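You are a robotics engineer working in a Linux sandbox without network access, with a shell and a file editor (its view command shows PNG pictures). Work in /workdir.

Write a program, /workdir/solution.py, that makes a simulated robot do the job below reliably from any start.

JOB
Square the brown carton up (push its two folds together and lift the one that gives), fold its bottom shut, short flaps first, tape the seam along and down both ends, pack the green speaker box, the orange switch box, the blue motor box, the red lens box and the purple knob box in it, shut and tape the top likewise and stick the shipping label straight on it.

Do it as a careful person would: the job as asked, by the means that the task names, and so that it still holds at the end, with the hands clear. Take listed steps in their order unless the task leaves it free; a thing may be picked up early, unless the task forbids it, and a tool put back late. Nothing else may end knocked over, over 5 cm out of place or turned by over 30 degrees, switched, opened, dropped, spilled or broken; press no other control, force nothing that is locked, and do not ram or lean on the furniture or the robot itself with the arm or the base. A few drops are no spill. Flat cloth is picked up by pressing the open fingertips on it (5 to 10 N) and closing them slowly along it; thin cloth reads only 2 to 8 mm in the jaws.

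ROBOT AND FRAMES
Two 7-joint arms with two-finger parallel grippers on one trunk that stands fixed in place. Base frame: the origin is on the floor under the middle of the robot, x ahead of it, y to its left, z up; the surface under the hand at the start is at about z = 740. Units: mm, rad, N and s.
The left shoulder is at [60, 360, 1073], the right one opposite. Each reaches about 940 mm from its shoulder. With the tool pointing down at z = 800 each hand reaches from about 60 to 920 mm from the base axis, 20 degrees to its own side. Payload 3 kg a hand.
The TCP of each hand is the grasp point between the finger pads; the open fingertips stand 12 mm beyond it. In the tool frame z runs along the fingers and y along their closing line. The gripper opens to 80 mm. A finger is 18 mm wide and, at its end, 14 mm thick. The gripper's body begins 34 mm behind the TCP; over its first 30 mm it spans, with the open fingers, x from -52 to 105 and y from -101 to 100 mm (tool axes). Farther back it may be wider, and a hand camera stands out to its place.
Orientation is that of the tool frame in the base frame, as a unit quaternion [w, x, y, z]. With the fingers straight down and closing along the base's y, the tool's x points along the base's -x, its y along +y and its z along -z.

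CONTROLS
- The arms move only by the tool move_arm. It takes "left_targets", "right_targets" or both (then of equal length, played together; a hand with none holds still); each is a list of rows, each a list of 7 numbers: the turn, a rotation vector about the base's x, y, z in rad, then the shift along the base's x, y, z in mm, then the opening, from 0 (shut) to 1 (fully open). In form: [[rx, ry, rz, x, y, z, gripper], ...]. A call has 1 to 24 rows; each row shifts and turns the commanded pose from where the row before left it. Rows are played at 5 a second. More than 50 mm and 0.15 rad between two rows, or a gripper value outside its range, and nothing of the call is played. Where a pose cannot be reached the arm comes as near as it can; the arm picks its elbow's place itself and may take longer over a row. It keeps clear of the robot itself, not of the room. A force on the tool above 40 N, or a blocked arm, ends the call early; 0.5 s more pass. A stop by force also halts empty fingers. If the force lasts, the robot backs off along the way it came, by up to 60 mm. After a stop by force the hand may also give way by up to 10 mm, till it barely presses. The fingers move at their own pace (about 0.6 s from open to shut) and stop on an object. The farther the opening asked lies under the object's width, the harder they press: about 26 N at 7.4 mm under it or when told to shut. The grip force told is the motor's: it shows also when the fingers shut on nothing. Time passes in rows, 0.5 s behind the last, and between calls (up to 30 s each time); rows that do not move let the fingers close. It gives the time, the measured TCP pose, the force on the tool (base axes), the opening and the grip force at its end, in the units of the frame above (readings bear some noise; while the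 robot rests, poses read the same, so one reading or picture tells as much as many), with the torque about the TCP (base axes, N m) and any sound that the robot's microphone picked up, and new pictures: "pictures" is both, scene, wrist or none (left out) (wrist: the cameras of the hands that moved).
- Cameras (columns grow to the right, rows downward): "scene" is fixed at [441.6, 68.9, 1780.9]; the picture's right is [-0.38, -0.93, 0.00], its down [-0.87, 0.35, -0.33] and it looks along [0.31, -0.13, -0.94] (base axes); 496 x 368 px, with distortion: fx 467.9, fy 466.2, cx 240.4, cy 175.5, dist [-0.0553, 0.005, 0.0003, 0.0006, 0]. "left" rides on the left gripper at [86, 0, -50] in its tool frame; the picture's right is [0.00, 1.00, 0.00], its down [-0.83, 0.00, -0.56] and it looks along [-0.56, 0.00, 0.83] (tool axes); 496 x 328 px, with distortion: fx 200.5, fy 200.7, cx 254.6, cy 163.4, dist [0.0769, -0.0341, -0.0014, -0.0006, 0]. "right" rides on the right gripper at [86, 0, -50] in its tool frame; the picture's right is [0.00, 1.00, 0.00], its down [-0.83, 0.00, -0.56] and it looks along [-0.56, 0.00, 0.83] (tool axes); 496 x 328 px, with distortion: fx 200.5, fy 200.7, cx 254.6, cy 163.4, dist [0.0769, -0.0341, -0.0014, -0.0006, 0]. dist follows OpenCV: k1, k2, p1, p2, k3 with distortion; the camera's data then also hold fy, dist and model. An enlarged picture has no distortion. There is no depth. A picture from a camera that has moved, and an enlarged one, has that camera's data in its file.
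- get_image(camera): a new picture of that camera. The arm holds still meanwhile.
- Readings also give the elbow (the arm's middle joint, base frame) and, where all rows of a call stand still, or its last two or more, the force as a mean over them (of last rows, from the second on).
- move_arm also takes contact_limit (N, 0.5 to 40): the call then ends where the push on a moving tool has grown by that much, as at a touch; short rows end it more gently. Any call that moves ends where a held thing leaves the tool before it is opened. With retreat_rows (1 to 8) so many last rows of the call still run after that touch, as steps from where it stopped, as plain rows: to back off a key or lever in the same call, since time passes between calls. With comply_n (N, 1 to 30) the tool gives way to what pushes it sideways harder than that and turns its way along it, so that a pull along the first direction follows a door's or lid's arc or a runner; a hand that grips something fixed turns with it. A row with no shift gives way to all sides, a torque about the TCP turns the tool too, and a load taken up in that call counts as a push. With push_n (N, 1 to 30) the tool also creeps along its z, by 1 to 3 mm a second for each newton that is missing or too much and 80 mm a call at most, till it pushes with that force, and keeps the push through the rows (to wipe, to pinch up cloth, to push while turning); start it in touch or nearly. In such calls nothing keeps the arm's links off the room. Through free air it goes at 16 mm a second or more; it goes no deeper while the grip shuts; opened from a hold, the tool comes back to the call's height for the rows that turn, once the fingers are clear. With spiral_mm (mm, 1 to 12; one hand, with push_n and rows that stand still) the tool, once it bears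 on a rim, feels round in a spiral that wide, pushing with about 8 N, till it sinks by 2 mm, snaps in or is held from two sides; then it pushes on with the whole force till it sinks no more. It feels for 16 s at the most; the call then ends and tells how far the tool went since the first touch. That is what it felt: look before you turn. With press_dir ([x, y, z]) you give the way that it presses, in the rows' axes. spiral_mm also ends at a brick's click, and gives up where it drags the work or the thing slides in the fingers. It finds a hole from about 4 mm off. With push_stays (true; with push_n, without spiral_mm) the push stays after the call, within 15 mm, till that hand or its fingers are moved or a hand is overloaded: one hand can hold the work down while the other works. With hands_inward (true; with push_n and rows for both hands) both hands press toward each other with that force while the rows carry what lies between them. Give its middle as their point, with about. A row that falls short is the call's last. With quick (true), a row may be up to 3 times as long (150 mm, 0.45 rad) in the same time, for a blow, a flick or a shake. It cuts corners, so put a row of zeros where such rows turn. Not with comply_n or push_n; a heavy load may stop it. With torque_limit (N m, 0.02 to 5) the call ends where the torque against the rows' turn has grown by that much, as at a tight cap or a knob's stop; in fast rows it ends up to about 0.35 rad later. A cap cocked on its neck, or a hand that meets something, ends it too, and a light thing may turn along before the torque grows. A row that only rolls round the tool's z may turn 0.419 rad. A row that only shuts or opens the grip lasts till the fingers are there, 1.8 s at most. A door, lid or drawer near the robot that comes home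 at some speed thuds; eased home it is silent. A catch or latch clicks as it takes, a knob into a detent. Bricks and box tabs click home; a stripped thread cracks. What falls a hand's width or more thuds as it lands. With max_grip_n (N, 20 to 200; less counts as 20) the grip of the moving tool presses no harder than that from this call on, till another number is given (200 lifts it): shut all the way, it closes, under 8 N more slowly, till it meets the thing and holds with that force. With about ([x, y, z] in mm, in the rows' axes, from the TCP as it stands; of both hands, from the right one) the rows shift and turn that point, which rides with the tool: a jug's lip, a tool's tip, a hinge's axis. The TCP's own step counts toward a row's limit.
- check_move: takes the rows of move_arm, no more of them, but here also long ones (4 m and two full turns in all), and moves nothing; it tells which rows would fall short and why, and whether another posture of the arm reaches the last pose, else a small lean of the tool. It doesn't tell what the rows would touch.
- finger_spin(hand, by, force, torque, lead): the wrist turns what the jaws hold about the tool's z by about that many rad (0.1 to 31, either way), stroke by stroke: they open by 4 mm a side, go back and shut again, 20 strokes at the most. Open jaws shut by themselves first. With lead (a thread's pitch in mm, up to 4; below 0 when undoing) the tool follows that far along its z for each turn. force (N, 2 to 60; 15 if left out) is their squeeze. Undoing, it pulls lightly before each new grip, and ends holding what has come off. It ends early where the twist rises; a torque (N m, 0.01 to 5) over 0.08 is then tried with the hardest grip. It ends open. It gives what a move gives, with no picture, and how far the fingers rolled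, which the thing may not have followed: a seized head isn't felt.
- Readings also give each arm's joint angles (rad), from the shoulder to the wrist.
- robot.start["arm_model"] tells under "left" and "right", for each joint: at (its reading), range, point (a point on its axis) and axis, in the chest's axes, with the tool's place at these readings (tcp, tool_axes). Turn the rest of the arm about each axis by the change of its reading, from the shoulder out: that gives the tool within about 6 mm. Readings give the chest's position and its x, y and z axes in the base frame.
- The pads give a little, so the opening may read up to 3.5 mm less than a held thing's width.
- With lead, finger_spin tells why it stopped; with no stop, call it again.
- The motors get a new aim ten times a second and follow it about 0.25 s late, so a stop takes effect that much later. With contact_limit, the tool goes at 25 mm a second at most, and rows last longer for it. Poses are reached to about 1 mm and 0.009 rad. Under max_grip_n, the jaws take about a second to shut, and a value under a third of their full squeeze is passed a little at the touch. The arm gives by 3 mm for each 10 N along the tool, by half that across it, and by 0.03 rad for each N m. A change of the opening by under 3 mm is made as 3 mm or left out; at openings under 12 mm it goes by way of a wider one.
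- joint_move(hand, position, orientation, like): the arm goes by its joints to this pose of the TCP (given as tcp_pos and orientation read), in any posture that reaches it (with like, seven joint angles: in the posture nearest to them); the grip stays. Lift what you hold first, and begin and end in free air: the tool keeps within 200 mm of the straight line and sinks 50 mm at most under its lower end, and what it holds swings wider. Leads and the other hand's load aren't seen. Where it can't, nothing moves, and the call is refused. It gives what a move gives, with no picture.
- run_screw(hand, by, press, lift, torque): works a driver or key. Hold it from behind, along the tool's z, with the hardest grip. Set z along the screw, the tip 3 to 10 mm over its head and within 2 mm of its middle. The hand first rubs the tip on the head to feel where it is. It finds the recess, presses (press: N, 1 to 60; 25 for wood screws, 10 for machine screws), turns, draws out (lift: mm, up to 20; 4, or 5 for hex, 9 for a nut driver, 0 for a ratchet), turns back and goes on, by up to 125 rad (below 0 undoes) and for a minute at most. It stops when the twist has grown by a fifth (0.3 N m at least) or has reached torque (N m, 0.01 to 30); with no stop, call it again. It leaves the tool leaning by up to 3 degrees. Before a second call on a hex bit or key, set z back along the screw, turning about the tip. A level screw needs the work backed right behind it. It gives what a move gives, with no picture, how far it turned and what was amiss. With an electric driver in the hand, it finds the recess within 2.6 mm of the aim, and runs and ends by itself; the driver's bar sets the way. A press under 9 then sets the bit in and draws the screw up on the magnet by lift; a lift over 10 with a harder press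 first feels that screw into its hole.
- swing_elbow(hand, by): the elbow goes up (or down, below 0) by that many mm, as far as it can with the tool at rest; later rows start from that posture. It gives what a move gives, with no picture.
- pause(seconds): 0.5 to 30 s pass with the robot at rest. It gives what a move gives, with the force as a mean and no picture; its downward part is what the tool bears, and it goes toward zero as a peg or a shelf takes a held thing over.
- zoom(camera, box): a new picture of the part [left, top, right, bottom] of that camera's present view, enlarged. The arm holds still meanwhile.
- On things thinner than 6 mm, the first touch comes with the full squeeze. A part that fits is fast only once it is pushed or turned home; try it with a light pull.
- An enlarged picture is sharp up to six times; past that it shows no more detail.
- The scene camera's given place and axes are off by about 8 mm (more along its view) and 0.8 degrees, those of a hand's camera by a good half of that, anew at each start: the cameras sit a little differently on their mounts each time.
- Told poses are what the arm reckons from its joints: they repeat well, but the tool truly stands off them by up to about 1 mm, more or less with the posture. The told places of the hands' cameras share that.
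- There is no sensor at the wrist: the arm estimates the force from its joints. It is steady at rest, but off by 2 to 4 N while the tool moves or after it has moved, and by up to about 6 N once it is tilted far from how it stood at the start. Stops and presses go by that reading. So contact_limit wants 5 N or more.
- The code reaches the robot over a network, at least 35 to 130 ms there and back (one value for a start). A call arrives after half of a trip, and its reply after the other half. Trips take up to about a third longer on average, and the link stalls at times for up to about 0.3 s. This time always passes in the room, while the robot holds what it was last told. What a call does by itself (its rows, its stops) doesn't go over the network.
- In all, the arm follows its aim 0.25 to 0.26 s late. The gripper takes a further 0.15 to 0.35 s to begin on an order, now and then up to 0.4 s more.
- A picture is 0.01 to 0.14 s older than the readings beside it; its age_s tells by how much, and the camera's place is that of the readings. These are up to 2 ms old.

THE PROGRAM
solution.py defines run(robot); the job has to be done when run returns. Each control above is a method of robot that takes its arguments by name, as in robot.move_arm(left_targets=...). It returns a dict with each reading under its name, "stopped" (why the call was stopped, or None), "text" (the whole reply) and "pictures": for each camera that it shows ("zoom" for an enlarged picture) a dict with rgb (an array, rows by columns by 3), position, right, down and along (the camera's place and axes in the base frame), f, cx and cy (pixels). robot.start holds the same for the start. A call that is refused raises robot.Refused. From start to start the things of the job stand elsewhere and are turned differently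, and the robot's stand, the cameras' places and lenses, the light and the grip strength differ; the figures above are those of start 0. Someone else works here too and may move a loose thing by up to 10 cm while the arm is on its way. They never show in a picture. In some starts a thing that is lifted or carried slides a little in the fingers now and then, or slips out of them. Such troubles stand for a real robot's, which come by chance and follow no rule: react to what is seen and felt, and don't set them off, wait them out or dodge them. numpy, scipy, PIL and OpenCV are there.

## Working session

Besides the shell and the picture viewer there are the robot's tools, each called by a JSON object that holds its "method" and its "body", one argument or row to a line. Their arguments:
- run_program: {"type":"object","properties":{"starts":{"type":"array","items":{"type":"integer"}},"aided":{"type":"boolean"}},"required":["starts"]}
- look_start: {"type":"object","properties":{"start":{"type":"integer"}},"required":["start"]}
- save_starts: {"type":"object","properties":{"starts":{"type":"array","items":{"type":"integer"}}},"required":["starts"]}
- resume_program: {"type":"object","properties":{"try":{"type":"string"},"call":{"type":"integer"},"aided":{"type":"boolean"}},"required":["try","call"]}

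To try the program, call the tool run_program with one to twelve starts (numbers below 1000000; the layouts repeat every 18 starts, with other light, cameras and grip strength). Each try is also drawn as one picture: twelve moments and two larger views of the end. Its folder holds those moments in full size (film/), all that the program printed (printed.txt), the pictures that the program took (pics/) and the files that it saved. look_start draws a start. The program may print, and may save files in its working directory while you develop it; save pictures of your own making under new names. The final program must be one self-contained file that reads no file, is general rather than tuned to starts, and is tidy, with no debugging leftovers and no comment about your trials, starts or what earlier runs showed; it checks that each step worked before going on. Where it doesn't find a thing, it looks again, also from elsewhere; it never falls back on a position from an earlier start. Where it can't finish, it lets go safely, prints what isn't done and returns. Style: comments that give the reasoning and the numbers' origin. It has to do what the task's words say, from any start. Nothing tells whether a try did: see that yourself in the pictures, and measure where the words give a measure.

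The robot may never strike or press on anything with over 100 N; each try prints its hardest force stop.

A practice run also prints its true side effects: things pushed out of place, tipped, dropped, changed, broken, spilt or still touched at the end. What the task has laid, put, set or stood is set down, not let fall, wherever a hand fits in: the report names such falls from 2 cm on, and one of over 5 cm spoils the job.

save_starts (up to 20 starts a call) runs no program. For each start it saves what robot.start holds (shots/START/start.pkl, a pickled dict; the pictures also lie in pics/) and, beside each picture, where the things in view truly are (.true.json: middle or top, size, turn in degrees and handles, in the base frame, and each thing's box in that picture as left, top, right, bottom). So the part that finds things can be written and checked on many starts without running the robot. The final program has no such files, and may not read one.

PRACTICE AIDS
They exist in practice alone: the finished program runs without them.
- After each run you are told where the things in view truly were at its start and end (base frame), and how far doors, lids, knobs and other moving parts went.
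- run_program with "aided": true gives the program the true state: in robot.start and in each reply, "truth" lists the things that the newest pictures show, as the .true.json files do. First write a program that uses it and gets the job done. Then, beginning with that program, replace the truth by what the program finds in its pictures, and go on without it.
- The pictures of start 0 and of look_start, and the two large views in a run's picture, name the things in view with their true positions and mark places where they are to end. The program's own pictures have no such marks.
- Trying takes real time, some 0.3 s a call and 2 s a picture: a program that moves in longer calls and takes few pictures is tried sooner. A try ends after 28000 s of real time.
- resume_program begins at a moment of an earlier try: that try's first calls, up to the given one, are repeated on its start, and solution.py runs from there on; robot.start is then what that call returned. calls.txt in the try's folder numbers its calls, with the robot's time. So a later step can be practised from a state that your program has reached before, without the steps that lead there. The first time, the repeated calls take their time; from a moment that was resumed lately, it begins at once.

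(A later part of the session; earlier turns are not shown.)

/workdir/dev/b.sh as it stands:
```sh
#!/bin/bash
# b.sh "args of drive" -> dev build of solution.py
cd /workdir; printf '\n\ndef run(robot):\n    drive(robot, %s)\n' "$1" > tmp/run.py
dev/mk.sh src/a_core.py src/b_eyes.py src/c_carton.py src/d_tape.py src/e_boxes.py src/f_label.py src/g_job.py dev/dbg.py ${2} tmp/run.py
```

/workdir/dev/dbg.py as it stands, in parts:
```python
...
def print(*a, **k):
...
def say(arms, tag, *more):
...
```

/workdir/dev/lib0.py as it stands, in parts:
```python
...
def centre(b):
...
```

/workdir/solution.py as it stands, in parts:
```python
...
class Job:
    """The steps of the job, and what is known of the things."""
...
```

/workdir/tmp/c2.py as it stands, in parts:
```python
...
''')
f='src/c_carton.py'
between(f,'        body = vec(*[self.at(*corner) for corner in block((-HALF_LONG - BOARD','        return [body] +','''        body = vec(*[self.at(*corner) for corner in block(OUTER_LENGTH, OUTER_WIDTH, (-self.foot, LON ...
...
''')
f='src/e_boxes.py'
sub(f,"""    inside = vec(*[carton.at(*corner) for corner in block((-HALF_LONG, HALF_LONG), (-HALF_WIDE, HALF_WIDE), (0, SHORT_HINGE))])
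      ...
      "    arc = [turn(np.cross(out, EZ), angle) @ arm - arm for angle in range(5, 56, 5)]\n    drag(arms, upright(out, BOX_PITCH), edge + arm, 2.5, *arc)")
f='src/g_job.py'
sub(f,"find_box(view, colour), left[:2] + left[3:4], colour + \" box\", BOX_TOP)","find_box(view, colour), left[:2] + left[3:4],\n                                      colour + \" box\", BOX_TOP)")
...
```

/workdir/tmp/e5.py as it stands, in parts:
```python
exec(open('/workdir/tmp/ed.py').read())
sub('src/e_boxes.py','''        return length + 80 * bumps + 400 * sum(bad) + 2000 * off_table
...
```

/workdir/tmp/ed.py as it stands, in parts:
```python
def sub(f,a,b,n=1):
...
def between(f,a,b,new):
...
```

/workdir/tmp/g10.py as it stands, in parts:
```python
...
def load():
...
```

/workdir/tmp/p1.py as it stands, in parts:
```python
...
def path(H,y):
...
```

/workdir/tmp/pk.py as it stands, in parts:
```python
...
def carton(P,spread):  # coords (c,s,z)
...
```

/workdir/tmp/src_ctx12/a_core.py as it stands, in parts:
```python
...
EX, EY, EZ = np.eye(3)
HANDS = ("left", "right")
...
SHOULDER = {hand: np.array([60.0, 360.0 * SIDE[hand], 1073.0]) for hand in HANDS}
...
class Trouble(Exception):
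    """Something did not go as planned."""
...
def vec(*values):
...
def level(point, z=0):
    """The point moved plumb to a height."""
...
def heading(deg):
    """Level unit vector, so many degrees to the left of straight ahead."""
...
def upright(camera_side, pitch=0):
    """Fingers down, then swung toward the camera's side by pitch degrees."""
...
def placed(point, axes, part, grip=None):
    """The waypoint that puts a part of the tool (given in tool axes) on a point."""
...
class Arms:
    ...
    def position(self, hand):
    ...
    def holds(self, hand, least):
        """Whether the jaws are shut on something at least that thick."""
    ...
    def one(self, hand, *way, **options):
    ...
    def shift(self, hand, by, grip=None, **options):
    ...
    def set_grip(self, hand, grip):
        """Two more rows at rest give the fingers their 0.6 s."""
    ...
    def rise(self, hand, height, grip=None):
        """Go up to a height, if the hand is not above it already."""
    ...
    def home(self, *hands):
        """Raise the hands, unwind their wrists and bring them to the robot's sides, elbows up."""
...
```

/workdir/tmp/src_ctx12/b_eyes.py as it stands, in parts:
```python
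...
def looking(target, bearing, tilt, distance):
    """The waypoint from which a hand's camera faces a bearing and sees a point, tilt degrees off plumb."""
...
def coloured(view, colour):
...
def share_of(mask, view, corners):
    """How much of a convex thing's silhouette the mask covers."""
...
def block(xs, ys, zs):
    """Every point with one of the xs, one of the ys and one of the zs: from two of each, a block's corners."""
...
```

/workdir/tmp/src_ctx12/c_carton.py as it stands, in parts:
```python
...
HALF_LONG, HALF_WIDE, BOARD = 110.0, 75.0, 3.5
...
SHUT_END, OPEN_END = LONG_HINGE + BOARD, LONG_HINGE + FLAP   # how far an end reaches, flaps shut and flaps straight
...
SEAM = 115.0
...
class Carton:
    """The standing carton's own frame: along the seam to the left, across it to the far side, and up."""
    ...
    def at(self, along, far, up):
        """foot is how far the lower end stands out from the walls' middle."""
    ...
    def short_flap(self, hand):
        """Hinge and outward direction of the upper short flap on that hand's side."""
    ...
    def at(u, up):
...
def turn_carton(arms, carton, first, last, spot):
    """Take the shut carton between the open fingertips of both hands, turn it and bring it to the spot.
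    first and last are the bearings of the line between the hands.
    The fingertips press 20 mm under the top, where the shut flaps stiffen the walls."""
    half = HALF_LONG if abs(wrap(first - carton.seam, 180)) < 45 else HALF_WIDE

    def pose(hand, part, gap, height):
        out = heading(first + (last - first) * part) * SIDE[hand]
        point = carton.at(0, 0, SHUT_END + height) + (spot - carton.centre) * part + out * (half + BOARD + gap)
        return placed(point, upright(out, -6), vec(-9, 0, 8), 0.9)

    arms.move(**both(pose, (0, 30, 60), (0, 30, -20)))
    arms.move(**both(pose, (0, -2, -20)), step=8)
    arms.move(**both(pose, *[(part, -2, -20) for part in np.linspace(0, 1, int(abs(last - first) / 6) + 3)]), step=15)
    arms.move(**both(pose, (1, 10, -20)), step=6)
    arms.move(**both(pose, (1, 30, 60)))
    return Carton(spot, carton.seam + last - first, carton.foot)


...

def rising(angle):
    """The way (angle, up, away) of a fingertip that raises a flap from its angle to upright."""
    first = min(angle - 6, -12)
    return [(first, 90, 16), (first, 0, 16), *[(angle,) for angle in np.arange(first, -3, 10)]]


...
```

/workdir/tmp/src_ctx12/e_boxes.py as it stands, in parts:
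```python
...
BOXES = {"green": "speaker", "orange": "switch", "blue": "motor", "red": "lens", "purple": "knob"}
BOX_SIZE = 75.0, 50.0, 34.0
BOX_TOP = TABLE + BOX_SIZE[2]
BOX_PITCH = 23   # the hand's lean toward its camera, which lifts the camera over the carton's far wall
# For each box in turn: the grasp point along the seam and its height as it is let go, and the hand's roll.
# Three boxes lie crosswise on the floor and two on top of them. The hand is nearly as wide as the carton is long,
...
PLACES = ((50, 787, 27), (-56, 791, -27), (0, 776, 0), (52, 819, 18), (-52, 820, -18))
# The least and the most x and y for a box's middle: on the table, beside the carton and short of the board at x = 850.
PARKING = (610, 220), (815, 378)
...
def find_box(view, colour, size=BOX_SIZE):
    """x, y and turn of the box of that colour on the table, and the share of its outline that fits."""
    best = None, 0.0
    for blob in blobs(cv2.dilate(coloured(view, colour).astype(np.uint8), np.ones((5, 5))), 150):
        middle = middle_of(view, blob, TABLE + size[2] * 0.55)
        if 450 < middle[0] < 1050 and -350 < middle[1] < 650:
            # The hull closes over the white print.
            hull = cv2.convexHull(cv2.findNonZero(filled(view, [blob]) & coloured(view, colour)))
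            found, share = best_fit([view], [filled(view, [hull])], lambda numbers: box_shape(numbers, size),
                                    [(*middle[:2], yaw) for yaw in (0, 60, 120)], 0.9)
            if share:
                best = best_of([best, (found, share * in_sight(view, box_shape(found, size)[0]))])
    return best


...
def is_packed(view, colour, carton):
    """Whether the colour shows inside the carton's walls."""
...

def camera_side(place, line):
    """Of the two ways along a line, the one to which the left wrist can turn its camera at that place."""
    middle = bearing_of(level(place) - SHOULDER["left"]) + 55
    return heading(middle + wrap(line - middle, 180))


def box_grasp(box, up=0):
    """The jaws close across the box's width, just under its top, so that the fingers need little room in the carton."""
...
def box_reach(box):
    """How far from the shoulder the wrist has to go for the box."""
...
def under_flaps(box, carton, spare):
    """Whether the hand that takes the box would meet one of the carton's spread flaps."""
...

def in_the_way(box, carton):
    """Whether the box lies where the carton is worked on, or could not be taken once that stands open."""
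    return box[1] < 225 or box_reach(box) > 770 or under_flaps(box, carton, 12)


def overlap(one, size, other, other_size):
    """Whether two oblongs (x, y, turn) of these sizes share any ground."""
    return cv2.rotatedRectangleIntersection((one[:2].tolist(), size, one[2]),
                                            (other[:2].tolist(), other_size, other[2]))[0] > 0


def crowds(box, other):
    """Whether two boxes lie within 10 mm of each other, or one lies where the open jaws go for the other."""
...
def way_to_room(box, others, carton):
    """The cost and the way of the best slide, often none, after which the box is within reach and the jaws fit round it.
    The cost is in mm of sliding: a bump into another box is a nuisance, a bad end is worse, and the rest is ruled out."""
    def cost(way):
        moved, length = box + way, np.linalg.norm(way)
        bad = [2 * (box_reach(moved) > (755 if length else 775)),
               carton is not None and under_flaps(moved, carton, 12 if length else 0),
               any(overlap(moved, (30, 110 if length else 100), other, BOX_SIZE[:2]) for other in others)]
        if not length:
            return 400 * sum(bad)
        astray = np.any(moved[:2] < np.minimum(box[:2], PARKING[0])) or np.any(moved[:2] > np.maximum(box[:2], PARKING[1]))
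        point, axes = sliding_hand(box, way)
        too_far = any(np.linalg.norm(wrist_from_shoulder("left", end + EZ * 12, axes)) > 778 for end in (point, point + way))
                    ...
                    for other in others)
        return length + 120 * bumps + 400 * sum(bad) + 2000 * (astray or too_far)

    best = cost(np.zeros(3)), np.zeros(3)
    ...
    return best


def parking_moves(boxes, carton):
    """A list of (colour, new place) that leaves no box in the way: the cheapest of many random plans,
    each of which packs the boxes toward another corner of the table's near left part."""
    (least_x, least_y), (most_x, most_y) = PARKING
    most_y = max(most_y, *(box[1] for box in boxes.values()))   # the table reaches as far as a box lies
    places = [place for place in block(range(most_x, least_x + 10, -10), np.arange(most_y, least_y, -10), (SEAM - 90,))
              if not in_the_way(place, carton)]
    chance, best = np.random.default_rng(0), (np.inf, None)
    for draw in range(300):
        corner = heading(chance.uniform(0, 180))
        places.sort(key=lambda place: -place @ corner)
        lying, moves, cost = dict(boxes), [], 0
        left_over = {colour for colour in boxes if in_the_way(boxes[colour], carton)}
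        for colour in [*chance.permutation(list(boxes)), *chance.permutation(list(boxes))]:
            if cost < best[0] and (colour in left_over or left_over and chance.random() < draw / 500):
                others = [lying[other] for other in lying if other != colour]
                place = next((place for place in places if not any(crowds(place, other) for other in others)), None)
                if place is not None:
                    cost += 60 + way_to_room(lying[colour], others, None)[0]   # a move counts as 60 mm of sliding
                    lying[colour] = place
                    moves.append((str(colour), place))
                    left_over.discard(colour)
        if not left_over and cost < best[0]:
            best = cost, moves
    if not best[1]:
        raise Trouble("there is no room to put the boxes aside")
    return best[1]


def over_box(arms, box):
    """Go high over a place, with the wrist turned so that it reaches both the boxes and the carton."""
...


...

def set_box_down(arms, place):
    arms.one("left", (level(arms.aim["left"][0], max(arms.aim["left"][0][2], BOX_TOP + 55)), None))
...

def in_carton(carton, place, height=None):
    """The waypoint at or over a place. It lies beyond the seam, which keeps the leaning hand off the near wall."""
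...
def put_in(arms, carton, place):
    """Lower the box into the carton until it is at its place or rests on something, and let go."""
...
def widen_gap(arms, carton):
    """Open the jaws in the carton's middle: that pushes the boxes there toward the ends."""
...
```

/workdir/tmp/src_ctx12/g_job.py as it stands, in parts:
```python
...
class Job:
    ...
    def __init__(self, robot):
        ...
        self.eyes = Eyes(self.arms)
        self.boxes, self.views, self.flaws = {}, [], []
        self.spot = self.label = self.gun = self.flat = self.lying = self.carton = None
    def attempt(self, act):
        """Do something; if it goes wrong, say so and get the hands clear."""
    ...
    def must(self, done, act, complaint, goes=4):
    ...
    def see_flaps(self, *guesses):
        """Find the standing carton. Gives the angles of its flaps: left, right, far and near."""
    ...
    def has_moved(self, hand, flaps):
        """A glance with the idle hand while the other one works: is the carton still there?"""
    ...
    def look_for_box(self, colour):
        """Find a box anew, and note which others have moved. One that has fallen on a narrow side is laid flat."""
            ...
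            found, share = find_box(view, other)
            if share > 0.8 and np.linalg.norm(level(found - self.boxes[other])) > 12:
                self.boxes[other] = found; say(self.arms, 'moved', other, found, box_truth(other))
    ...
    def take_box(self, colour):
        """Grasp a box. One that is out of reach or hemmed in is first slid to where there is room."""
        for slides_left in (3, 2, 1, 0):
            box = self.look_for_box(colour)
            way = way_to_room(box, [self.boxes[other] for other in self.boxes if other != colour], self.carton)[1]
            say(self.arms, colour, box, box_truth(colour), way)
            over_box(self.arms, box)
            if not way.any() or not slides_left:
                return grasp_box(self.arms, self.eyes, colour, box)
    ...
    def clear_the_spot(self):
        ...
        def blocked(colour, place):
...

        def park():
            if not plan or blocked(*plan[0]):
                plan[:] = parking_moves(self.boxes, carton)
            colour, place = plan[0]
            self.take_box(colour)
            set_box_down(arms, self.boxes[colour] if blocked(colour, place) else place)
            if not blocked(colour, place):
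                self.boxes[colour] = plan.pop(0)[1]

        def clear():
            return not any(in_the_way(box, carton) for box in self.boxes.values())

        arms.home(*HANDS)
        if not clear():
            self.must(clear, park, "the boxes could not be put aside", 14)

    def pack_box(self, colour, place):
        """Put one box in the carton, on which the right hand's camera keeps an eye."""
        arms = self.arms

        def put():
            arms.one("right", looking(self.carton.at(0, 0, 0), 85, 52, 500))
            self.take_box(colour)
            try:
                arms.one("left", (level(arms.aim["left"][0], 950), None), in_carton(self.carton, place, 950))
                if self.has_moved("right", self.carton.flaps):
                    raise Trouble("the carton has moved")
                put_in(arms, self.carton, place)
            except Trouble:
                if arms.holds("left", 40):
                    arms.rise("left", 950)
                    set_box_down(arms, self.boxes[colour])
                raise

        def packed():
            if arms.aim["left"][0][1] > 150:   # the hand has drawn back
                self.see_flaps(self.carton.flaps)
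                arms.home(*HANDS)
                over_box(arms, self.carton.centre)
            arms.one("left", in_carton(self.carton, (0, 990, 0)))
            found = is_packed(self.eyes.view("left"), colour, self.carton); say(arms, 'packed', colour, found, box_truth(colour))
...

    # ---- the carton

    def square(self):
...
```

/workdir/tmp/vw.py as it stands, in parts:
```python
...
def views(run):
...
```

```bash
cd /workdir && cat > tmp/r5.py <<'E'
exec(open('/workdir/tmp/vw.py').read())
import glob,os
def cover(view, carton, along, half):
    strip = block((along - half, along + half), (-30, 45), (BOX_SIZE[2] + 2*BOARD - SHUT_END,))
    strip=vec(*[carton.at(*corner) for corner in strip])
    return max(share_of(coloured(view, colour), view, strip) for colour in BOXES)
for d in sorted(glob.glob('/workdir/runs/07[469]_start*')):
    r=os.path.basename(d)
    if not os.path.exists(d+'/states.pkl'): continue
    S=pickle.load(open(d+'/states.pkl','rb'))
    if 8 not in S: continue
    c=Carton(*S[8]['carton']); out=[]
    for v in views(r):
        if v.by and 'packed' in v.by and 'overview' not in v.by:
            out.append('/'.join('%2d'%(100*cover(v,c,a,h)) for a,h in ((62,27),(-67,27),(0,28),(0,15))))
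    print(r[9:],' | '.join(out[:6]))
E
python3 tmp/r5.py
```

```text
2016 33/ 0/ 0/ 0 | 26/53/ 0/ 0 | 26/50/73/84 | 59/51/73/85 | 60/40/72/86
2017 26/ 0/ 0/ 0 | 19/48/ 0/ 0 | 24/49/34/42 | 63/49/31/40 | 62/47/30/39
2018 24/ 0/ 0/ 0 | 27/52/ 0/ 0 | 24/50/36/47 | 62/48/28/39 | 62/46/23/28
2020 32/ 0/ 0/ 0 | 27/56/ 0/ 0 | 26/56/37/48 | 70/55/36/45 | 70/53/34/47
2022 29/ 0/ 0/ 0 | 25/58/ 0/ 0 | 24/55/38/50 | 62/54/34/46 | 62/51/33/45
2023 30/ 0/ 0/ 0 | 27/57/ 0/ 0 | 27/56/34/44 | 58/55/29/39 | 59/44/28/38
2025 38/ 0/ 0/ 0 | 30/56/ 0/ 0 | 25/57/33/44 | 69/56/30/40 | 70/52/25/34
2026 28/ 0/ 0/ 0 | 30/52/ 0/ 0 | 29/49/13/16 | 61/49/12/14 | 60/51/12/15
2029 32/ 0/ 0/ 0 | 27/55/ 0/ 0 | 22/45/20/26 | 59/47/13/14 | 58/42/11/15
2030 28/ 0/ 0/ 0 | 18/53/ 0/ 0 | 18/52/31/43 | 66/52/28/38 | 67/49/27/37
2032 23/ 0/ 0/ 0 | 22/46/ 0/ 0 | 20/46/12/15 | 58/45/11/15 | 57/43/11/14
2033 34/ 0/ 0/ 0 | 33/53/ 0/ 0 | 29/44/13/18 | 61/42/14/19 | 61/43/14/18
3006 38/ 0/ 0/ 0 | 30/54/ 0/ 0 | 27/54/16/22 | 66/52/15/20 | 65/51/13/20
3007 37/ 0/ 0/ 0 | 31/63/ 0/ 0 | 29/58/42/53 | 70/57/36/47 | 69/51/36/47
3008 33/ 0/ 0/ 0 | 34/55/ 0/ 0 | 35/56/37/48 | 63/55/27/35 | 64/50/24/32
3009 29/ 0/ 0/ 0 | 28/51/ 0/ 0 | 28/52/33/41 | 63/49/20/25 | 65/49/19/25
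3011 31/ 0/ 0/ 0 | 25/49/ 0/ 0 | 26/47/ 0/ 0 | 27/49/ 0/ 0 | 22/47/32/44 | 60/47/22/29
3012 32/ 0/ 0/ 0 | 26/56/ 0/ 0 | 25/53/35/46 | 64/54/33/42 | 66/53/31/44
3014 35/ 0/ 0/ 0 | 35/53/ 0/ 0 | 31/52/32/42 | 71/51/29/38 | 71/54/17/22
3015 36/ 0/ 0/ 0 | 28/54/ 0/ 0 | 25/54/32/43 | 66/54/30/41 | 68/52/24/31
3017 24/ 0/ 0/ 0 | 20/49/ 0/ 0 | 17/44/34/46 | 58/45/29/40 | 59/48/29/39
3018 33/ 0/ 0/ 0 | 23/57/ 0/ 0 | 24/55/ 0/ 0 | 22/53/38/48 | 63/54/35/47 | 52/47/34/44
3020 33/ 0/ 0/ 0 | 21/55/ 0/ 0 | 20/56/33/43 | 65/56/29/39 | 66/47/27/37
3021 25/ 0/ 0/ 0 | 21/51/ 0/ 0 | 18/41/26/34 | 62/42/16/19 | 62/45/16/20
4014 34/ 0/ 0/ 0 | 28/56/ 0/ 0 | 25/56/16/21 | 27/57/15/21 | 60/56/15/20 | 61/45/14/19
4015 33/ 0/ 0/ 0 | 19/57/ 0/ 0 | 27/54/39/50 | 69/55/34/44 | 70/54/34/45
4016 34/ 0/ 0/ 0 | 32/56/ 0/ 0 | 30/49/38/47 | 59/49/32/40 | 58/46/22/23
4017  0/ 0/ 0/ 0 | 31/ 0/ 0/ 0 | 28/57/ 0/ 0 | 26/56/35/45 | 61/56/25/33 | 62/48/26/33
4019 27/ 0/ 0/ 0 | 21/57/ 0/ 0 | 20/50/21/29 | 55/49/17/23 | 57/42/15/22
4021 23/ 0/ 0/ 0 | 24/52/ 0/ 0 | 23/50/32/42 | 57/51/29/38 | 58/44/29/39
4025 26/ 0/ 0/ 0 | 20/51/ 0/ 0 | 20/45/33/45 | 57/46/30/42 | 54/45/29/39
4026 31/ 0/ 0/ 0 | 21/56/ 0/ 0 | 22/53/36/47 | 61/53/33/44 | 46/48/34/44
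4027 37/ 0/ 0/ 0 | 28/55/ 0/ 0 | 24/50/16/20 | 60/50/14/19 | 60/48/13/18
4028 22/ 0/ 0/ 0 | 18/57/ 0/ 0 | 17/56/34/46 | 63/55/29/41 | 63/47/29/40
4030 26/ 0/ 0/ 0 | 21/43/ 0/ 0 | 22/42/ 0/ 0 | 29/ 0/36/38 | 33/ 0/29/34 | 31/ 0/24/25
```

```bash
cd /workdir && cat > tmp/e1.py <<'E'
exec(open('/workdir/tmp/ed.py').read())
C,B,J='src/c_carton.py','src/e_boxes.py','src/g_job.py'
sub(C,"return Carton(spot, carton.seam + last - first, carton.foot)","return Carton(spot, carton.seam + last - first, carton.foot, carton.flaps)")
sub(C,'''def rising(angle):''','''def pull_aside(arms, carton, way):
    """Hook the right fingertips behind the open carton's right end, 14 mm under its rim, and pull."""
    hinge, out = carton.short_flap("right")

    def pose(gap, up):
        return placed(hinge - out * gap + EZ * up, upright(out, 15), vec(9, 0, 8), 0)

    arms.one("right", pose(12, 110), pose(12, 20))
    arms.one("right", pose(12, -14), pose(0, -14), step=8, contact_limit=15)
    arms.shift("right", way, step=8); say(arms, 'pulled')
    arms.shift("right", -out * 8, step=8)
    arms.shift("right", EZ * 150)


def rising(angle):''')
between(B,"# For each box in turn: the grasp point","# The least and the most x and y",'''# A place in the carton is the grasp point along the seam, its height as the box is let go, and the hand's roll.
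# Three boxes lie crosswise on the floor and two on top of them; the sixth place is a spare one.
# The hand is nearly as wide as the carton is long, so it rolls to reach toward an end.
FLOOR_PLACES = [(50, 787, 27), (-56, 791, -27), (0, 776, 0)]
TOP_PLACES = [(52, 819, 18), (-52, 820, -18), (0, 811, 0)]
''')
sub(B,'''        if 450 < middle[0] < 1050 and -350 < middle[1] < 650:
''','''        # The board's pictures hold the same colours, but seem to lie beyond the arm's reach.
        if middle[0] > 450 and middle[1] < 650 and np.linalg.norm(level(middle - SHOULDER["left"])) < 970:
''')
sub(B,'''def camera_side(place, line):''','''def is_bare(view, carton, along, width):
    """Whether no box shows on a strip across the carton's floor. A box's colour covers a tenth of it or more."""
    corners = block((along - width / 2, along + width / 2), (-30, 45), (2 * BOARD + BOX_SIZE[2] - carton.foot,))
    strip = vec(*[carton.at(*corner) for corner in corners])
    return all(share_of(coloured(view, colour), view, strip) < 0.04 for colour in BOXES)


def camera_side(place, line):''')
between(B,"def in_the_way(box, carton):","def overlap(",'''def nuisance(box, carton):
    """What a box costs where it lies, in mm of sliding: very much on the ground that the carton needs,
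    and much where it could not simply be taken once the carton stands open."""
    return 10000 * (box[1] < 225) + 1500 * (box_reach(box) > 770 or under_flaps(box, carton, 12))


''')
sub(B,"return length + 120 * bumps + 400 * sum(bad)","return length + 250 * bumps + 400 * sum(bad)")
sub(B,"a bump into another box is a nuisance, a bad end is worse","a bump into another box is bad, a bad end is worse")
between(B,"def parking_moves(boxes, carton):","def over_box(",'''def parking_moves(boxes, carton):
    """A list of (colour, new place) that gets the boxes out of the way: the cheapest of many random plans,
    each of which packs the boxes toward another corner of the table's near left part."""
    (least_x, least_y), (most_x, most_y) = PARKING
    most_y = max(most_y, *(box[1] for box in boxes.values()))   # the table reaches as far as a box lies
    places = [(nuisance(place, carton), place)
              for place in block(range(most_x, least_x + 10, -10), np.arange(most_y, least_y, -10), (SEAM - 90,))]
    at_first = {colour: nuisance(box, carton) for colour, box in boxes.items()}
    chance, best = np.random.default_rng(0), (sum(at_first.values()), [])
    for draw in range(300):
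        corner = heading(chance.uniform(0, 180))
        places.sort(key=lambda pair: pair[0] - pair[1] @ corner)
        lying, left_over, moves, cost = dict(boxes), dict(at_first), [], 0
        for colour in [*chance.permutation(list(boxes)), *chance.permutation(list(boxes))]:
            # The later draws also move boxes that are not in the way, which makes room for others.
            if cost < best[0] and any(left_over.values()) and (left_over[colour] or chance.random() < draw / 500):
                others = [lying[other] for other in lying if other != colour]
                free = next((pair for pair in places if not any(crowds(pair[1], other) for other in others)), None)
                if free and free[0] < max(1, left_over[colour]):
                    cost += 60 + way_to_room(lying[colour], others, None)[0]   # a move counts as 60 mm of sliding
                    left_over[colour], lying[colour] = free
                    moves.append((str(colour), lying[colour]))
        best = min(best, (cost + sum(left_over.values()), moves), key=lambda pair: pair[0])
    if best[0] >= 10000:
        raise Trouble("there is no room to put the boxes aside")
    return best[1]


''')
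between(B,"def set_box_down(arms, place):","def in_carton(",'''def set_box_down(arms, *places):
    """Set the box on the first of the places where no other one is felt under it. Gives that place."""
    for place in places:
        arms.one("left", (level(arms.aim["left"][0], max(arms.aim["left"][0][2], BOX_TOP + 55)), None))
        arms.one("left", box_grasp(place, arms.aim["left"][0][2] - BOX_TOP), box_grasp(place, 45))
        arms.one("left", box_grasp(place, 1), step=5, contact_limit=10, may_stop=True)
        if not arms.holds("left", 40) or arms.position("left")[2] < BOX_TOP + 16:
            break
    arms.set_grip("left", 0.85)
    arms.one("left", box_grasp(place, 170))
    return place


''')
sub(J,'''            if share > 0.8 and np.linalg.norm(level(found - self.boxes[other])) > 12:''','''            if share > 0.8 and 12 < np.linalg.norm(level(found - self.boxes[other])) < 150:''')
sub(J,'''            box = self.look_for_box(colour)
            way = way_to_room''','''            box = self.look_for_box(colour)
            if self.carton and self.carton.centre[1] > -60 and under_flaps(box, self.carton, 0):
                pull_aside(self.arms, self.carton, EY * (-100 - self.carton.centre[1]))
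                raise Trouble("the %s box lay under the carton's flaps" % colour)
            way = way_to_room''')
between(J,"        def park():","    # ---- the carton\n",'''        def park():
            colour, place = plan[0]
            self.take_box(colour)
            places = [self.boxes[colour]] if blocked(colour, place) else [place, self.boxes[colour]]
            self.boxes[colour] = set_box_down(arms, *places)
            if self.boxes[colour] is place:
                del plan[0]
            else:
                plan.clear()
                for other in self.boxes:
                    self.look_for_box(other)

        def clear():
            if not plan or blocked(*plan[0]):
                plan[:] = parking_moves(self.boxes, carton)
            return not plan

        arms.home(*HANDS)
        if not clear():
            self.must(clear, park, "the boxes could not be put aside", 14)

    def look_in(self):
        """Look into the carton, and note where its floor is bare. A box comes to lie a fifth beyond its grasp point."""
        arms = self.arms
        if arms.aim["left"][0][1] > 150:   # the hand has drawn back
            self.see_flaps(self.carton.flaps)
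            arms.home(*HANDS)
            over_box(arms, self.carton.centre)
        arms.one("left", in_carton(self.carton, (0, 990, 0)))
        view = self.eyes.view("left")
        self.bare = [place for place in FLOOR_PLACES if is_bare(view, self.carton, place[0] * 1.2, 54)]; say(arms, 'bare', self.bare)
        return view

    def pack_box(self, colour, tried):
        """Put one box in the carton, on which the right hand's camera keeps an eye."""
        arms = self.arms

        def put():
            arms.one("right", looking(self.carton.at(0, 0, 0), 85, 52, 500))
            self.take_box(colour)
            place = min(self.bare + TOP_PLACES, key=tried.count)
            try:
                arms.one("left", (level(arms.aim["left"][0], 950), None), in_carton(self.carton, place, 950))
                if self.has_moved("right", self.carton.flaps):
                    raise Trouble("the carton has moved")
                tried.append(place)
                put_in(arms, self.carton, place)
            except Trouble:
                if arms.holds("left", 40):
                    arms.rise("left", 950)
                    set_box_down(arms, self.boxes[colour])
                raise

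        def packed():
            view = self.look_in()
            if not is_packed(view, colour, self.carton):
                return False
            if is_bare(view, self.carton, 0, 30):
                self.attempt(lambda: widen_gap(arms, self.carton))
                self.look_in()
            return True

        self.must(packed, put, "the %s box could not be packed" % colour, 8)
        del self.boxes[colour]

    def pack(self):
        self.arms.home("right")
        tried = list(TOP_PLACES)   # so a bare place on the floor has two tries before a box goes on top
        for colour in BOXES:
            self.pack_box(colour, tried)
        self.see_flaps(self.carton.flaps)

''')
sub(J,"self.boxes, self.views, self.flaws = {}, [], []","self.boxes, self.bare, self.views, self.flaws = {}, FLOOR_PLACES, [], []")
E
python3 tmp/e1.py && cat tmp/q4.py && cat tmp/p5.py | head -40; grep -n "in_the_way\|PLACES" -r src dev/*.py tmp/p5.py tmp/q4.py | grep -v "FLOOR_PLACES\|TOP_PLACES"
```

```text
import sys,glob,re,pickle; sys.path.insert(0,'/workdir/tmp')
from vw import *
seen={}
for d in sorted(glob.glob('/workdir/runs/07[46]_*')):
    s=int(d.split('start')[1]); st=pickle.load(open(d+'/states.pkl','rb'))[1]; seen[s%18]=st
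old={}
for f in ('a_core','b_eyes','c_carton','e_boxes'): exec(open('/workdir/tmp/src_ctx11/%s.py'%f).read(),old)
def show(plan,boxes):
    L=dict(boxes); out=[]
    for c,p in plan:
        k,w=way_to_room(L[c],[L[o] for o in L if o!=c],None); L[c]=p
        out.append(c[0]+('(%d,%d+%d)'%(*w[:2],k-np.linalg.norm(w)) if k else ''))
    return ' '.join(out)
for k in sorted(seen):
    st=seen[k]; car=Carton(st['spot'],SEAM,SHUT_END); t=time.time(); p=parking_moves(st['boxes'],car); t=time.time()-t
    print(k,'%.0fs'%t,show(p,st['boxes']),' | old:',show(old['parking_moves'](st['boxes'],car),st['boxes']))
import sys; sys.path.insert(0,'/workdir/dev'); sys.path.insert(0,'/workdir/tmp')
from mock import *
import mock, lay
import pickle
GUN={}
for s in range(12):
    for d in pickle.load(open('/workdir/runs/056_start%d/shots.pkl'%s,'rb')):
        for t in d['truth'].values():
            if 'gun' in t['name']: GUN[s]=(*t['handles'][0][:2],t['yaw'])
def setup(s=12,gun=None,spotx=None):
    g=load(*['src/%s.py'%f for f in ('a_core','b_eyes','c_carton','d_tape','e_boxes','f_label','g_job')])
    for n in ('peeked','piv','gun_truth','box_truth','check','lab'): g[n]=lambda *a:''
    T=lay.load(s); vec=g['vec']; m=Mock(); job=g['Job'](m)
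    g['Eyes'].view=lambda self,h:type('V',(),dict(hand=h,balance=lambda s,x:s))(); g['white_balance']=lambda v:1; g['calibrate']=lambda v:None
    def survey():
        job.eyes.survey()
        job.boxes={n.split()[0]:vec(*t['centre'][:2],t['yaw']) for n,t in T.items() if n.endswith(' box')}
        job.gun=vec(*(gun or GUN.get(s,(585,-438,10)))); job.flat=vec(*T['brown carton']['centre'][:2],T['brown carton']['yaw']); job.label=vec(*T['shipping label']['centre'][:2],T['shipping label']['yaw']+90)
        job.spot=vec(spotx or np.clip(job.label[0]-235,630,660),-5,0)
    job.survey=survey
    g['find_box']=lambda v,c,*a:(job.boxes[c],1); g['hang']=g['true_fallen']=g['angles']=lambda *a:0; g['coloured']=lambda *a:np.ones(3,bool); g['note_contrast']=lambda *a:0; g['find_label']=lambda v,*a:(np.r_[0,0,job.carton.seam] if a else job.label,1); g['find_gun']=lambda v:(job.gun,1); g['find_card']=lambda v,sh,guess:(guess,1)
    g['still_there']=g['is_packed']=lambda *a:True; g['bare_spots']=lambda *a:0
    def width(h):
        n=[f.name for f in traceback.extract_stack()]
        return 3.2 if 'pinch_card' in n else 22 if h=='right' and 'tape_half' in n else .4 if 'put_label' in n else 0 if 'draw_back' in n else 48
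    job.arms.width=width
    class Rip(str):
        def __contains__(s,x): return True
    note=job.arms.note
    def note2(r): r=note(r); job.arms.sounds=Rip(); return r
    job.arms.note=note2
    return g,m,job
if __name__=='__main__':
    g,m,job=setup(int(sys.argv[1]))
    for k,(nm,st) in enumerate(job.steps()):
        n=len(m.log); st(); L=m.log; m.log=L[n:]; print('== step',k,nm,len(m.log),'calls t',int(m.t)); m.report(cl=30); m.log=L
dev/e30.py:11:        pack_box(arms, vec(*c, 0), y, PLACES[k])
```

```bash
cd /workdir && sed -i 's/^    g\[.still_there.\]=/    g["is_bare"]=lambda v,c,a,w: (len(job.boxes)>3+(w>30) and a<=0 and (a==0 or len(job.boxes)==5)) or (len(job.boxes)>=4 and a==0)\n&/' tmp/p5.py && (timeout 500 python3 tmp/q4.py & timeout 500 python3 tmp/p5.py 12 > tmp/p5.out 2>&1; wait; cut -c1-200 tmp/p5.out | tail -40)
```

```text
0 19s r g o b(-120,32+0) p  | old: g b(-109,109+0) o r p
1 32s r b(-77,20+0) p g  | old: p b(-164,43+250) r g
2 18s r g p(-56,32+0)  | old: p(-56,32+650) r g
3 10s p(-69,39+0) o g b  | old: p(-69,39+0) o g b
4 6s o b r p g  | old: o b g r p
5 26s r g p(-95,0+0) b  | old: b p(-91,24+650) r g
6 24s b p(-140,0+0) r o  | old: b p(-140,0+0) r o
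7 6s b p(-14,-14+0) g  | old: b p(-14,-14+0) g
8 3s g r p  | old: g r p
9 22s r b p(-67,67+0) g  | old: g r p(-77,77+250) b
10 3s b p r g o  | old: b p r g o
11 21s r g p(-43,24+0) b  | old: r p(-43,24+0) b g
12 19s b(-95,0+0) r  | old: b(-95,0+0) r
13 29s o b r g(-67,67+0) p(-48,12+0)  | old: r p(-35,35+250) g(-95,0+250) b o
14 3s r(19,5+0) p g b  | old: r(19,5+0) b p g
15 2s p b o g  | old: p b o g
16 21s r b g o p(-106,28+0)  | old: o b r p(-155,0+250) g
17 2s g r p o b  | old: b(20,0+0) p r g o
== step 0 find the things 7 calls t 12
== step 1 make room for the carton 35 calls t 76
== step 2 square the carton up 42 calls t 200
== step 3 stand it bottom up 13 calls t 230
== step 4 fold its bottom shut 17 calls t 301
== step 5 tape its bottom 150 calls t 604
== step 6 turn it over 40 calls t 688
tip_over:241 clear 213 (37,37) | l mar 0.12(q5) sig 0.223 err 0 ey 273 low 814 [ 0.35  0.46  0.17  2.53 -2.74  1.46  1.44] | r mar 0.09(q5) sig 0.221 err 0 ey 280 low 814 [ 0.31  0.46  0.18  2.54 -2.7
tip_over:242 clear 147 (37,37) | l mar 0.13(q5) sig 0.223 err 0 ey 271 low 814 [ 0.38  0.49  0.21  2.48 -2.68  1.45  1.4 ] | r mar 0.11(q5) sig 0.221 err 0 ey 278 low 814 [ 0.34  0.48  0.22  2.49 -2.7
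== step 7 spread its top flaps 12 calls t 730
== step 8 pack the five boxes 91 calls t 884
== step 9 fold its top shut 24 calls t 968
== step 10 tape its top 150 calls t 1272
== step 11 stick the label on 41 calls t 1362
press_label:67 clear 22 (37,23) | l mar 0.83(q6) sig 0.113 err 0 ey 271 low 910 [ 0.33  0.54  0.31  2.    1.77  0.26 -2.28]
```

```bash
cd /workdir
cat > dev/inj.py <<'E'


_take = Job.take_box
INJ = {}
def take_box(self, colour):
    _take(self, colour)
    if not self.carton: return
    arms = self.arms
    if not INJ:
        r = np.random.default_rng(int(abs(arms.robot.start['left_tcp_pos'][0] * 10)))
        a, b = r.choice(5, 2, replace=False)
        INJ[list(BOXES)[a]] = (r.uniform(130, 210), r.uniform(40, 130))
        INJ[list(BOXES)[b]] = (r.uniform(-30, 120), r.uniform(-10, 50))
        INJ['x'] = 0
    if colour in INJ:
        al, far = INJ.pop(colour)
        arms.one("left", (level(arms.aim["left"][0], 950), None), (level(self.carton.at(al, far, 0), 950), in_carton(self.carton, (0, 950, 0))[1]))
        arms.set_grip("left", 0.9); say(arms, 'INJECT', colour, round(al), round(far))
        raise Trouble('injected %s %d %d' % (colour, al, far))
Job.take_box = take_box
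E
dev/b.sh "0, 10" dev/inj.py && tail -5 solution.py
```

```text
Job.take_box = take_box


def run(robot):
    drive(robot, 0, 10)
```

{"method": "run_program", "body": {
  "starts": [4017,4023,4030,4014,4015,4016,4019,4021,4025,4026,4027,4028]
}}

```text
start 4017: the program ran to its end; ended at 1205 s after 666 calls; force stops 0; side effects: wj spares2 was dropped, not set down; blue motor box was let fall 17 cm into its place; picture: runs/080_start4017/film.png
truly, at the start (base frame, mm): brown carton middle [660.0, -35.0, 742.0], turned -92.0 degrees; green speaker box middle [651.0, 144.0, 757.0], turned -73.0 degrees; brown carton inside top [615.0, -34.0, 818.0], turned -92.0 degrees; orange switch box middle [777.0, 283.0, 757.0], turned 9.0 degrees; blue motor box middle [630.0, 250.0, 757.0], turned -9.0 degrees; red lens box middle [625.0, 378.0, 757.0], turned -11.0 degrees; purple knob box middle [786.0, 170.0, 757.0], turned -60.0 degrees; shipping label middle [887.0, -343.0, 815.0], turned -88.0 degrees; brown carton back wall middle [656.0, -185.0, 751.0], turned to 178.0 degrees (shut 90.0, open 0.0); brown carton back bottom flap middle [567.0, -182.0, 751.0], turned to 0.0 degrees (shut 90.0, open 0.0); brown carton back top flap middle [745.0, -187.0, 751.0], turned to 0.0 degrees (shut 90.0, open 0.0); brown carton front bottom flap middle [571.0, -32.0, 742.0], turned to 0.0 degrees (shut 90.0, open 0.0); brown carton left wall middle [661.0, 0.0, 748.0], turned to 2.0 degrees (shut 90.0, open 0.0); brown carton left bottom flap middle [576.0, 3.0, 748.0], turned to 0.0 degrees (shut 90.0, open 0.0); brown carton front top flap middle [749.0, -37.0, 742.0], turned to 0.0 degrees (shut 90.0, open 0.0); brown carton left top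 flap middle [746.0, -2.0, 748.0], turned to 0.0 degrees (shut 90.0, open 0.0)
truly, at the end (base frame, mm): brown carton middle [585.0, -38.0, 792.0], turned 113.0 degrees; orange switch box middle [695.0, -71.0, 764.0], turned 22.0 degrees; blue motor box middle [663.0, -15.0, 762.0], turned 20.0 degrees; red lens box middle [643.0, 54.0, 798.0], turned -157.0 degrees; purple knob box middle [693.0, -58.0, 798.0], turned -159.0 degrees; shipping label middle [887.0, -343.0, 815.0], turned -88.0 degrees; brown carton front top flap middle [613.0, -26.0, 867.0], turned to 51.6 degrees (shut 90.0, open 0.0); brown carton right top flap middle [627.0, 63.0, 840.0], turned to 88.4 degrees (shut 90.0, open 0.0); brown carton back top flap middle [699.0, 16.0, 869.0], turned to 47.0 degrees (shut 90.0, open 0.0); brown carton left top flap middle [682.0, -73.0, 840.0], turned to 88.6 degrees (shut 90.0, open 0.0); brown carton right wall middle [611.0, 98.0, 792.0], turned to 88.0 degrees (shut 90.0, open 0.0); brown carton left wall middle [699.0, -108.0, 792.0], turned to 88.0 degrees (shut 90.0, open 0.0); brown carton back wall middle [724.0, 27.0, 792.0], turned to 92.0 degrees (shut 90.0, open 0.0); brown carton left bottom flap middle [682.0, -73.0, 745.0], turned to 89.7 degrees (shut 90.0, open 0.0); brown carton back bottom flap middle [689.0, 12.0, 742.0], turned to 90.0 degrees (shut 90.0, open 0.0)
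truly, parts that move: brown carton back wall turns from 90 (shut) to 0 (open) degrees: 178 at the start, 45 to 178 on the way, 92 at the end; brown carton back bottom flap turns from 90 (shut) to 0 (open) degrees: 0 at the start, -2.2 to 90.3 on the way, 90 at the end; brown carton back top flap turns from 90 (shut) to 0 (open) degrees: 0 at the start, -91.6 to 85.4 on the way, 47 at the end; brown carton front bottom flap turns from 90 (shut) to 0 (open) degrees: 0 at the start, 0 to 90.3 on the way, 90 at the end; brown carton left wall turns from 90 (shut) to 0 (open) degrees: 2 at the start, 2 to 135 on the way, 88 at the end; brown carton left bottom flap turns from 90 (shut) to 0 (open) degrees: 0 at the start, 0 to 144.8 on the way, 89.7 at the end; brown carton front top flap turns from 90 (shut) to 0 (open) degrees: 0 at the start, -92.1 to 90 on the way, 51.6 at the end; brown carton left top flap turns from 90 (shut) to 0 (open) degrees: 0 at the start, -109.7 to 107.4 on the way, 88.6 at the end
Drawing back: injected blue 92 39
Drawing back: injected red 154 93
Drawing back: the red box lay under the carton's flaps
DONE []

start 4023: the program ran to its end; ended at 1425 s after 767 calls; force stops 1, the hardest at 40 N; side effects: wj spares2 was dropped, not set down; blue motor box was let fall 13 cm into its place; picture: runs/080_start4023/film.png
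truly, at the start (base frame, mm): brown carton middle [682.0, -68.0, 742.0], turned -77.0 degrees; green speaker box middle [624.0, 160.0, 757.0], turned 40.0 degrees; brown carton inside top [639.0, -77.0, 818.0], turned -77.0 degrees; orange switch box middle [859.0, 228.0, 757.0], turned 3.0 degrees; blue motor box middle [717.0, 139.0, 757.0], turned -88.0 degrees; red lens box middle [755.0, 339.0, 757.0], turned -88.0 degrees; purple knob box middle [834.0, 114.0, 757.0], turned 76.0 degrees; shipping label middle [947.0, -366.0, 815.0], turned -105.0 degrees; brown carton back bottom flap middle [628.0, -233.0, 751.0], turned to 0.0 degrees (shut 90.0, open 0.0); brown carton back wall middle [715.0, -214.0, 751.0], turned to 178.0 degrees (shut 90.0, open 0.0); brown carton front bottom flap middle [596.0, -87.0, 742.0], turned to 0.0 degrees (shut 90.0, open 0.0); brown carton left bottom flap middle [592.0, -52.0, 748.0], turned to 0.0 degrees (shut 90.0, open 0.0); brown carton left wall middle [675.0, -33.0, 748.0], turned to 2.0 degrees (shut 90.0, open 0.0); brown carton back top flap middle [802.0, -194.0, 751.0], turned to 0.0 degrees (shut 90.0, open 0.0); brown carton front top flap middle [769.0, -48.0, 742.0], turned to 0.0 degrees (shut 90.0, open 0.0); brown carton left top flap middle [757.0, -15.0, 748.0], turned to 0.0 degrees (shut 90.0, open 0.0)
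truly, at the end (base frame, mm): brown carton middle [591.0, -37.0, 792.0], turned 113.0 degrees; orange switch box middle [705.0, -71.0, 764.0], turned 23.0 degrees; blue motor box middle [659.0, 84.0, 798.0], turned -160.0 degrees; red lens box middle [677.0, 2.0, 760.0], turned -157.0 degrees; purple knob box middle [698.0, -56.0, 798.0], turned 23.0 degrees; shipping label middle [947.0, -366.0, 815.0], turned -105.0 degrees; brown carton front top flap middle [618.0, -25.0, 868.0], turned to 49.3 degrees (shut 90.0, open 0.0); brown carton right top flap middle [633.0, 64.0, 840.0], turned to 88.3 degrees (shut 90.0, open 0.0); brown carton back top flap middle [705.0, 17.0, 870.0], turned to 46.0 degrees (shut 90.0, open 0.0); brown carton left top flap middle [688.0, -73.0, 840.0], turned to 88.4 degrees (shut 90.0, open 0.0); brown carton right wall middle [617.0, 99.0, 792.0], turned to 88.1 degrees (shut 90.0, open 0.0); brown carton left wall middle [705.0, -107.0, 792.0], turned to 88.1 degrees (shut 90.0, open 0.0); brown carton back wall middle [731.0, 28.0, 792.0], turned to 91.9 degrees (shut 90.0, open 0.0); brown carton left bottom flap middle [688.0, -73.0, 745.0], turned to 89.7 degrees (shut 90.0, open 0.0)
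truly, parts that move: brown carton back bottom flap turns from 90 (shut) to 0 (open) degrees: 0 at the start, -2.2 to 90.4 on the way, 90 at the end; brown carton back wall turns from 90 (shut) to 0 (open) degrees: 178 at the start, 45 to 178 on the way, 91.9 at the end; brown carton front bottom flap turns from 90 (shut) to 0 (open) degrees: 0 at the start, 0 to 90.3 on the way, 90 at the end; brown carton left bottom flap turns from 90 (shut) to 0 (open) degrees: 0 at the start, 0 to 148.2 on the way, 89.7 at the end; brown carton left wall turns from 90 (shut) to 0 (open) degrees: 2 at the start, 2 to 135 on the way, 88.1 at the end; brown carton back top flap turns from 90 (shut) to 0 (open) degrees: 0 at the start, -90.7 to 84.1 on the way, 46 at the end; brown carton front top flap turns from 90 (shut) to 0 (open) degrees: 0 at the start, -91.4 to 87.7 on the way, 49.3 at the end; brown carton left top flap turns from 90 (shut) to 0 (open) degrees: 0 at the start, -108.2 to 107.3 on the way, 88.4 at the end
Drawing back: injected green 159 104
Drawing back: the green box lay under the carton's flaps
Drawing back: injected blue 98 38
Drawing back: something in the carton is in the box's way
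DONE []

start 4030: the program ran to its end; ended at 1272 s after 687 calls; force stops 0; side effects: wj spares4 was dropped, not set down; purple knob box was let fall 14 cm into its place; picture: runs/080_start4030/film.png
truly, at the start (base frame, mm): brown carton middle [656.0, -82.0, 742.0], turned -99.0 degrees; green speaker box middle [635.0, 120.0, 757.0], turned 47.0 degrees; brown carton inside top [612.0, -75.0, 818.0], turned -99.0 degrees; orange switch box middle [585.0, 264.0, 757.0], turned -46.0 degrees; blue motor box middle [756.0, 99.0, 757.0], turned -124.0 degrees; red lens box middle [746.0, 335.0, 757.0], turned -9.0 degrees; purple knob box middle [918.0, 186.0, 757.0], turned -120.0 degrees; shipping label middle [925.0, -417.0, 815.0], turned -97.0 degrees; brown carton back wall middle [633.0, -230.0, 751.0], turned to 178.0 degrees (shut 90.0, open 0.0); brown carton back bottom flap middle [546.0, -217.0, 751.0], turned to 0.0 degrees (shut 90.0, open 0.0); brown carton right wall middle [628.0, -265.0, 744.0], turned to 2.0 degrees (shut 90.0, open 0.0); brown carton back top flap middle [721.0, -244.0, 751.0], turned to 0.0 degrees (shut 90.0, open 0.0); brown carton right bottom flap middle [544.0, -252.0, 744.0], turned to -0.0 degrees (shut 90.0, open 0.0); brown carton right top flap middle [712.0, -278.0, 744.0], turned to -0.0 degrees (shut 90.0, open 0.0); brown carton left wall middle [662.0, -47.0, 748.0], turned to 2.0 degrees (shut 90.0, open 0.0); brown carton front bottom flap middle [568.0, -68.0, 742.0], turned to 0.0 degrees (shut 90.0, open 0.0)
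truly, at the end (base frame, mm): brown carton middle [590.0, -37.0, 792.0], turned 113.0 degrees; orange switch box middle [704.0, -67.0, 764.0], turned -157.0 degrees; blue motor box middle [674.0, 1.0, 760.0], turned 23.0 degrees; red lens box middle [648.0, 56.0, 798.0], turned 24.0 degrees; purple knob box middle [693.0, 8.0, 794.0], turned -157.0 degrees; shipping label middle [925.0, -417.0, 815.0], turned -97.0 degrees; brown carton front top flap middle [617.0, -26.0, 867.0], turned to 51.0 degrees (shut 90.0, open 0.0); brown carton right top flap middle [632.0, 63.0, 840.0], turned to 88.3 degrees (shut 90.0, open 0.0); brown carton back top flap middle [704.0, 17.0, 869.0], turned to 46.2 degrees (shut 90.0, open 0.0); brown carton left top flap middle [688.0, -73.0, 840.0], turned to 88.5 degrees (shut 90.0, open 0.0); brown carton right wall middle [616.0, 98.0, 792.0], turned to 88.1 degrees (shut 90.0, open 0.0); brown carton left wall middle [704.0, -108.0, 792.0], turned to 88.1 degrees (shut 90.0, open 0.0); brown carton back wall middle [729.0, 28.0, 792.0], turned to 91.9 degrees (shut 90.0, open 0.0); brown carton left bottom flap middle [688.0, -73.0, 745.0], turned to 89.7 degrees (shut 90.0, open 0.0)
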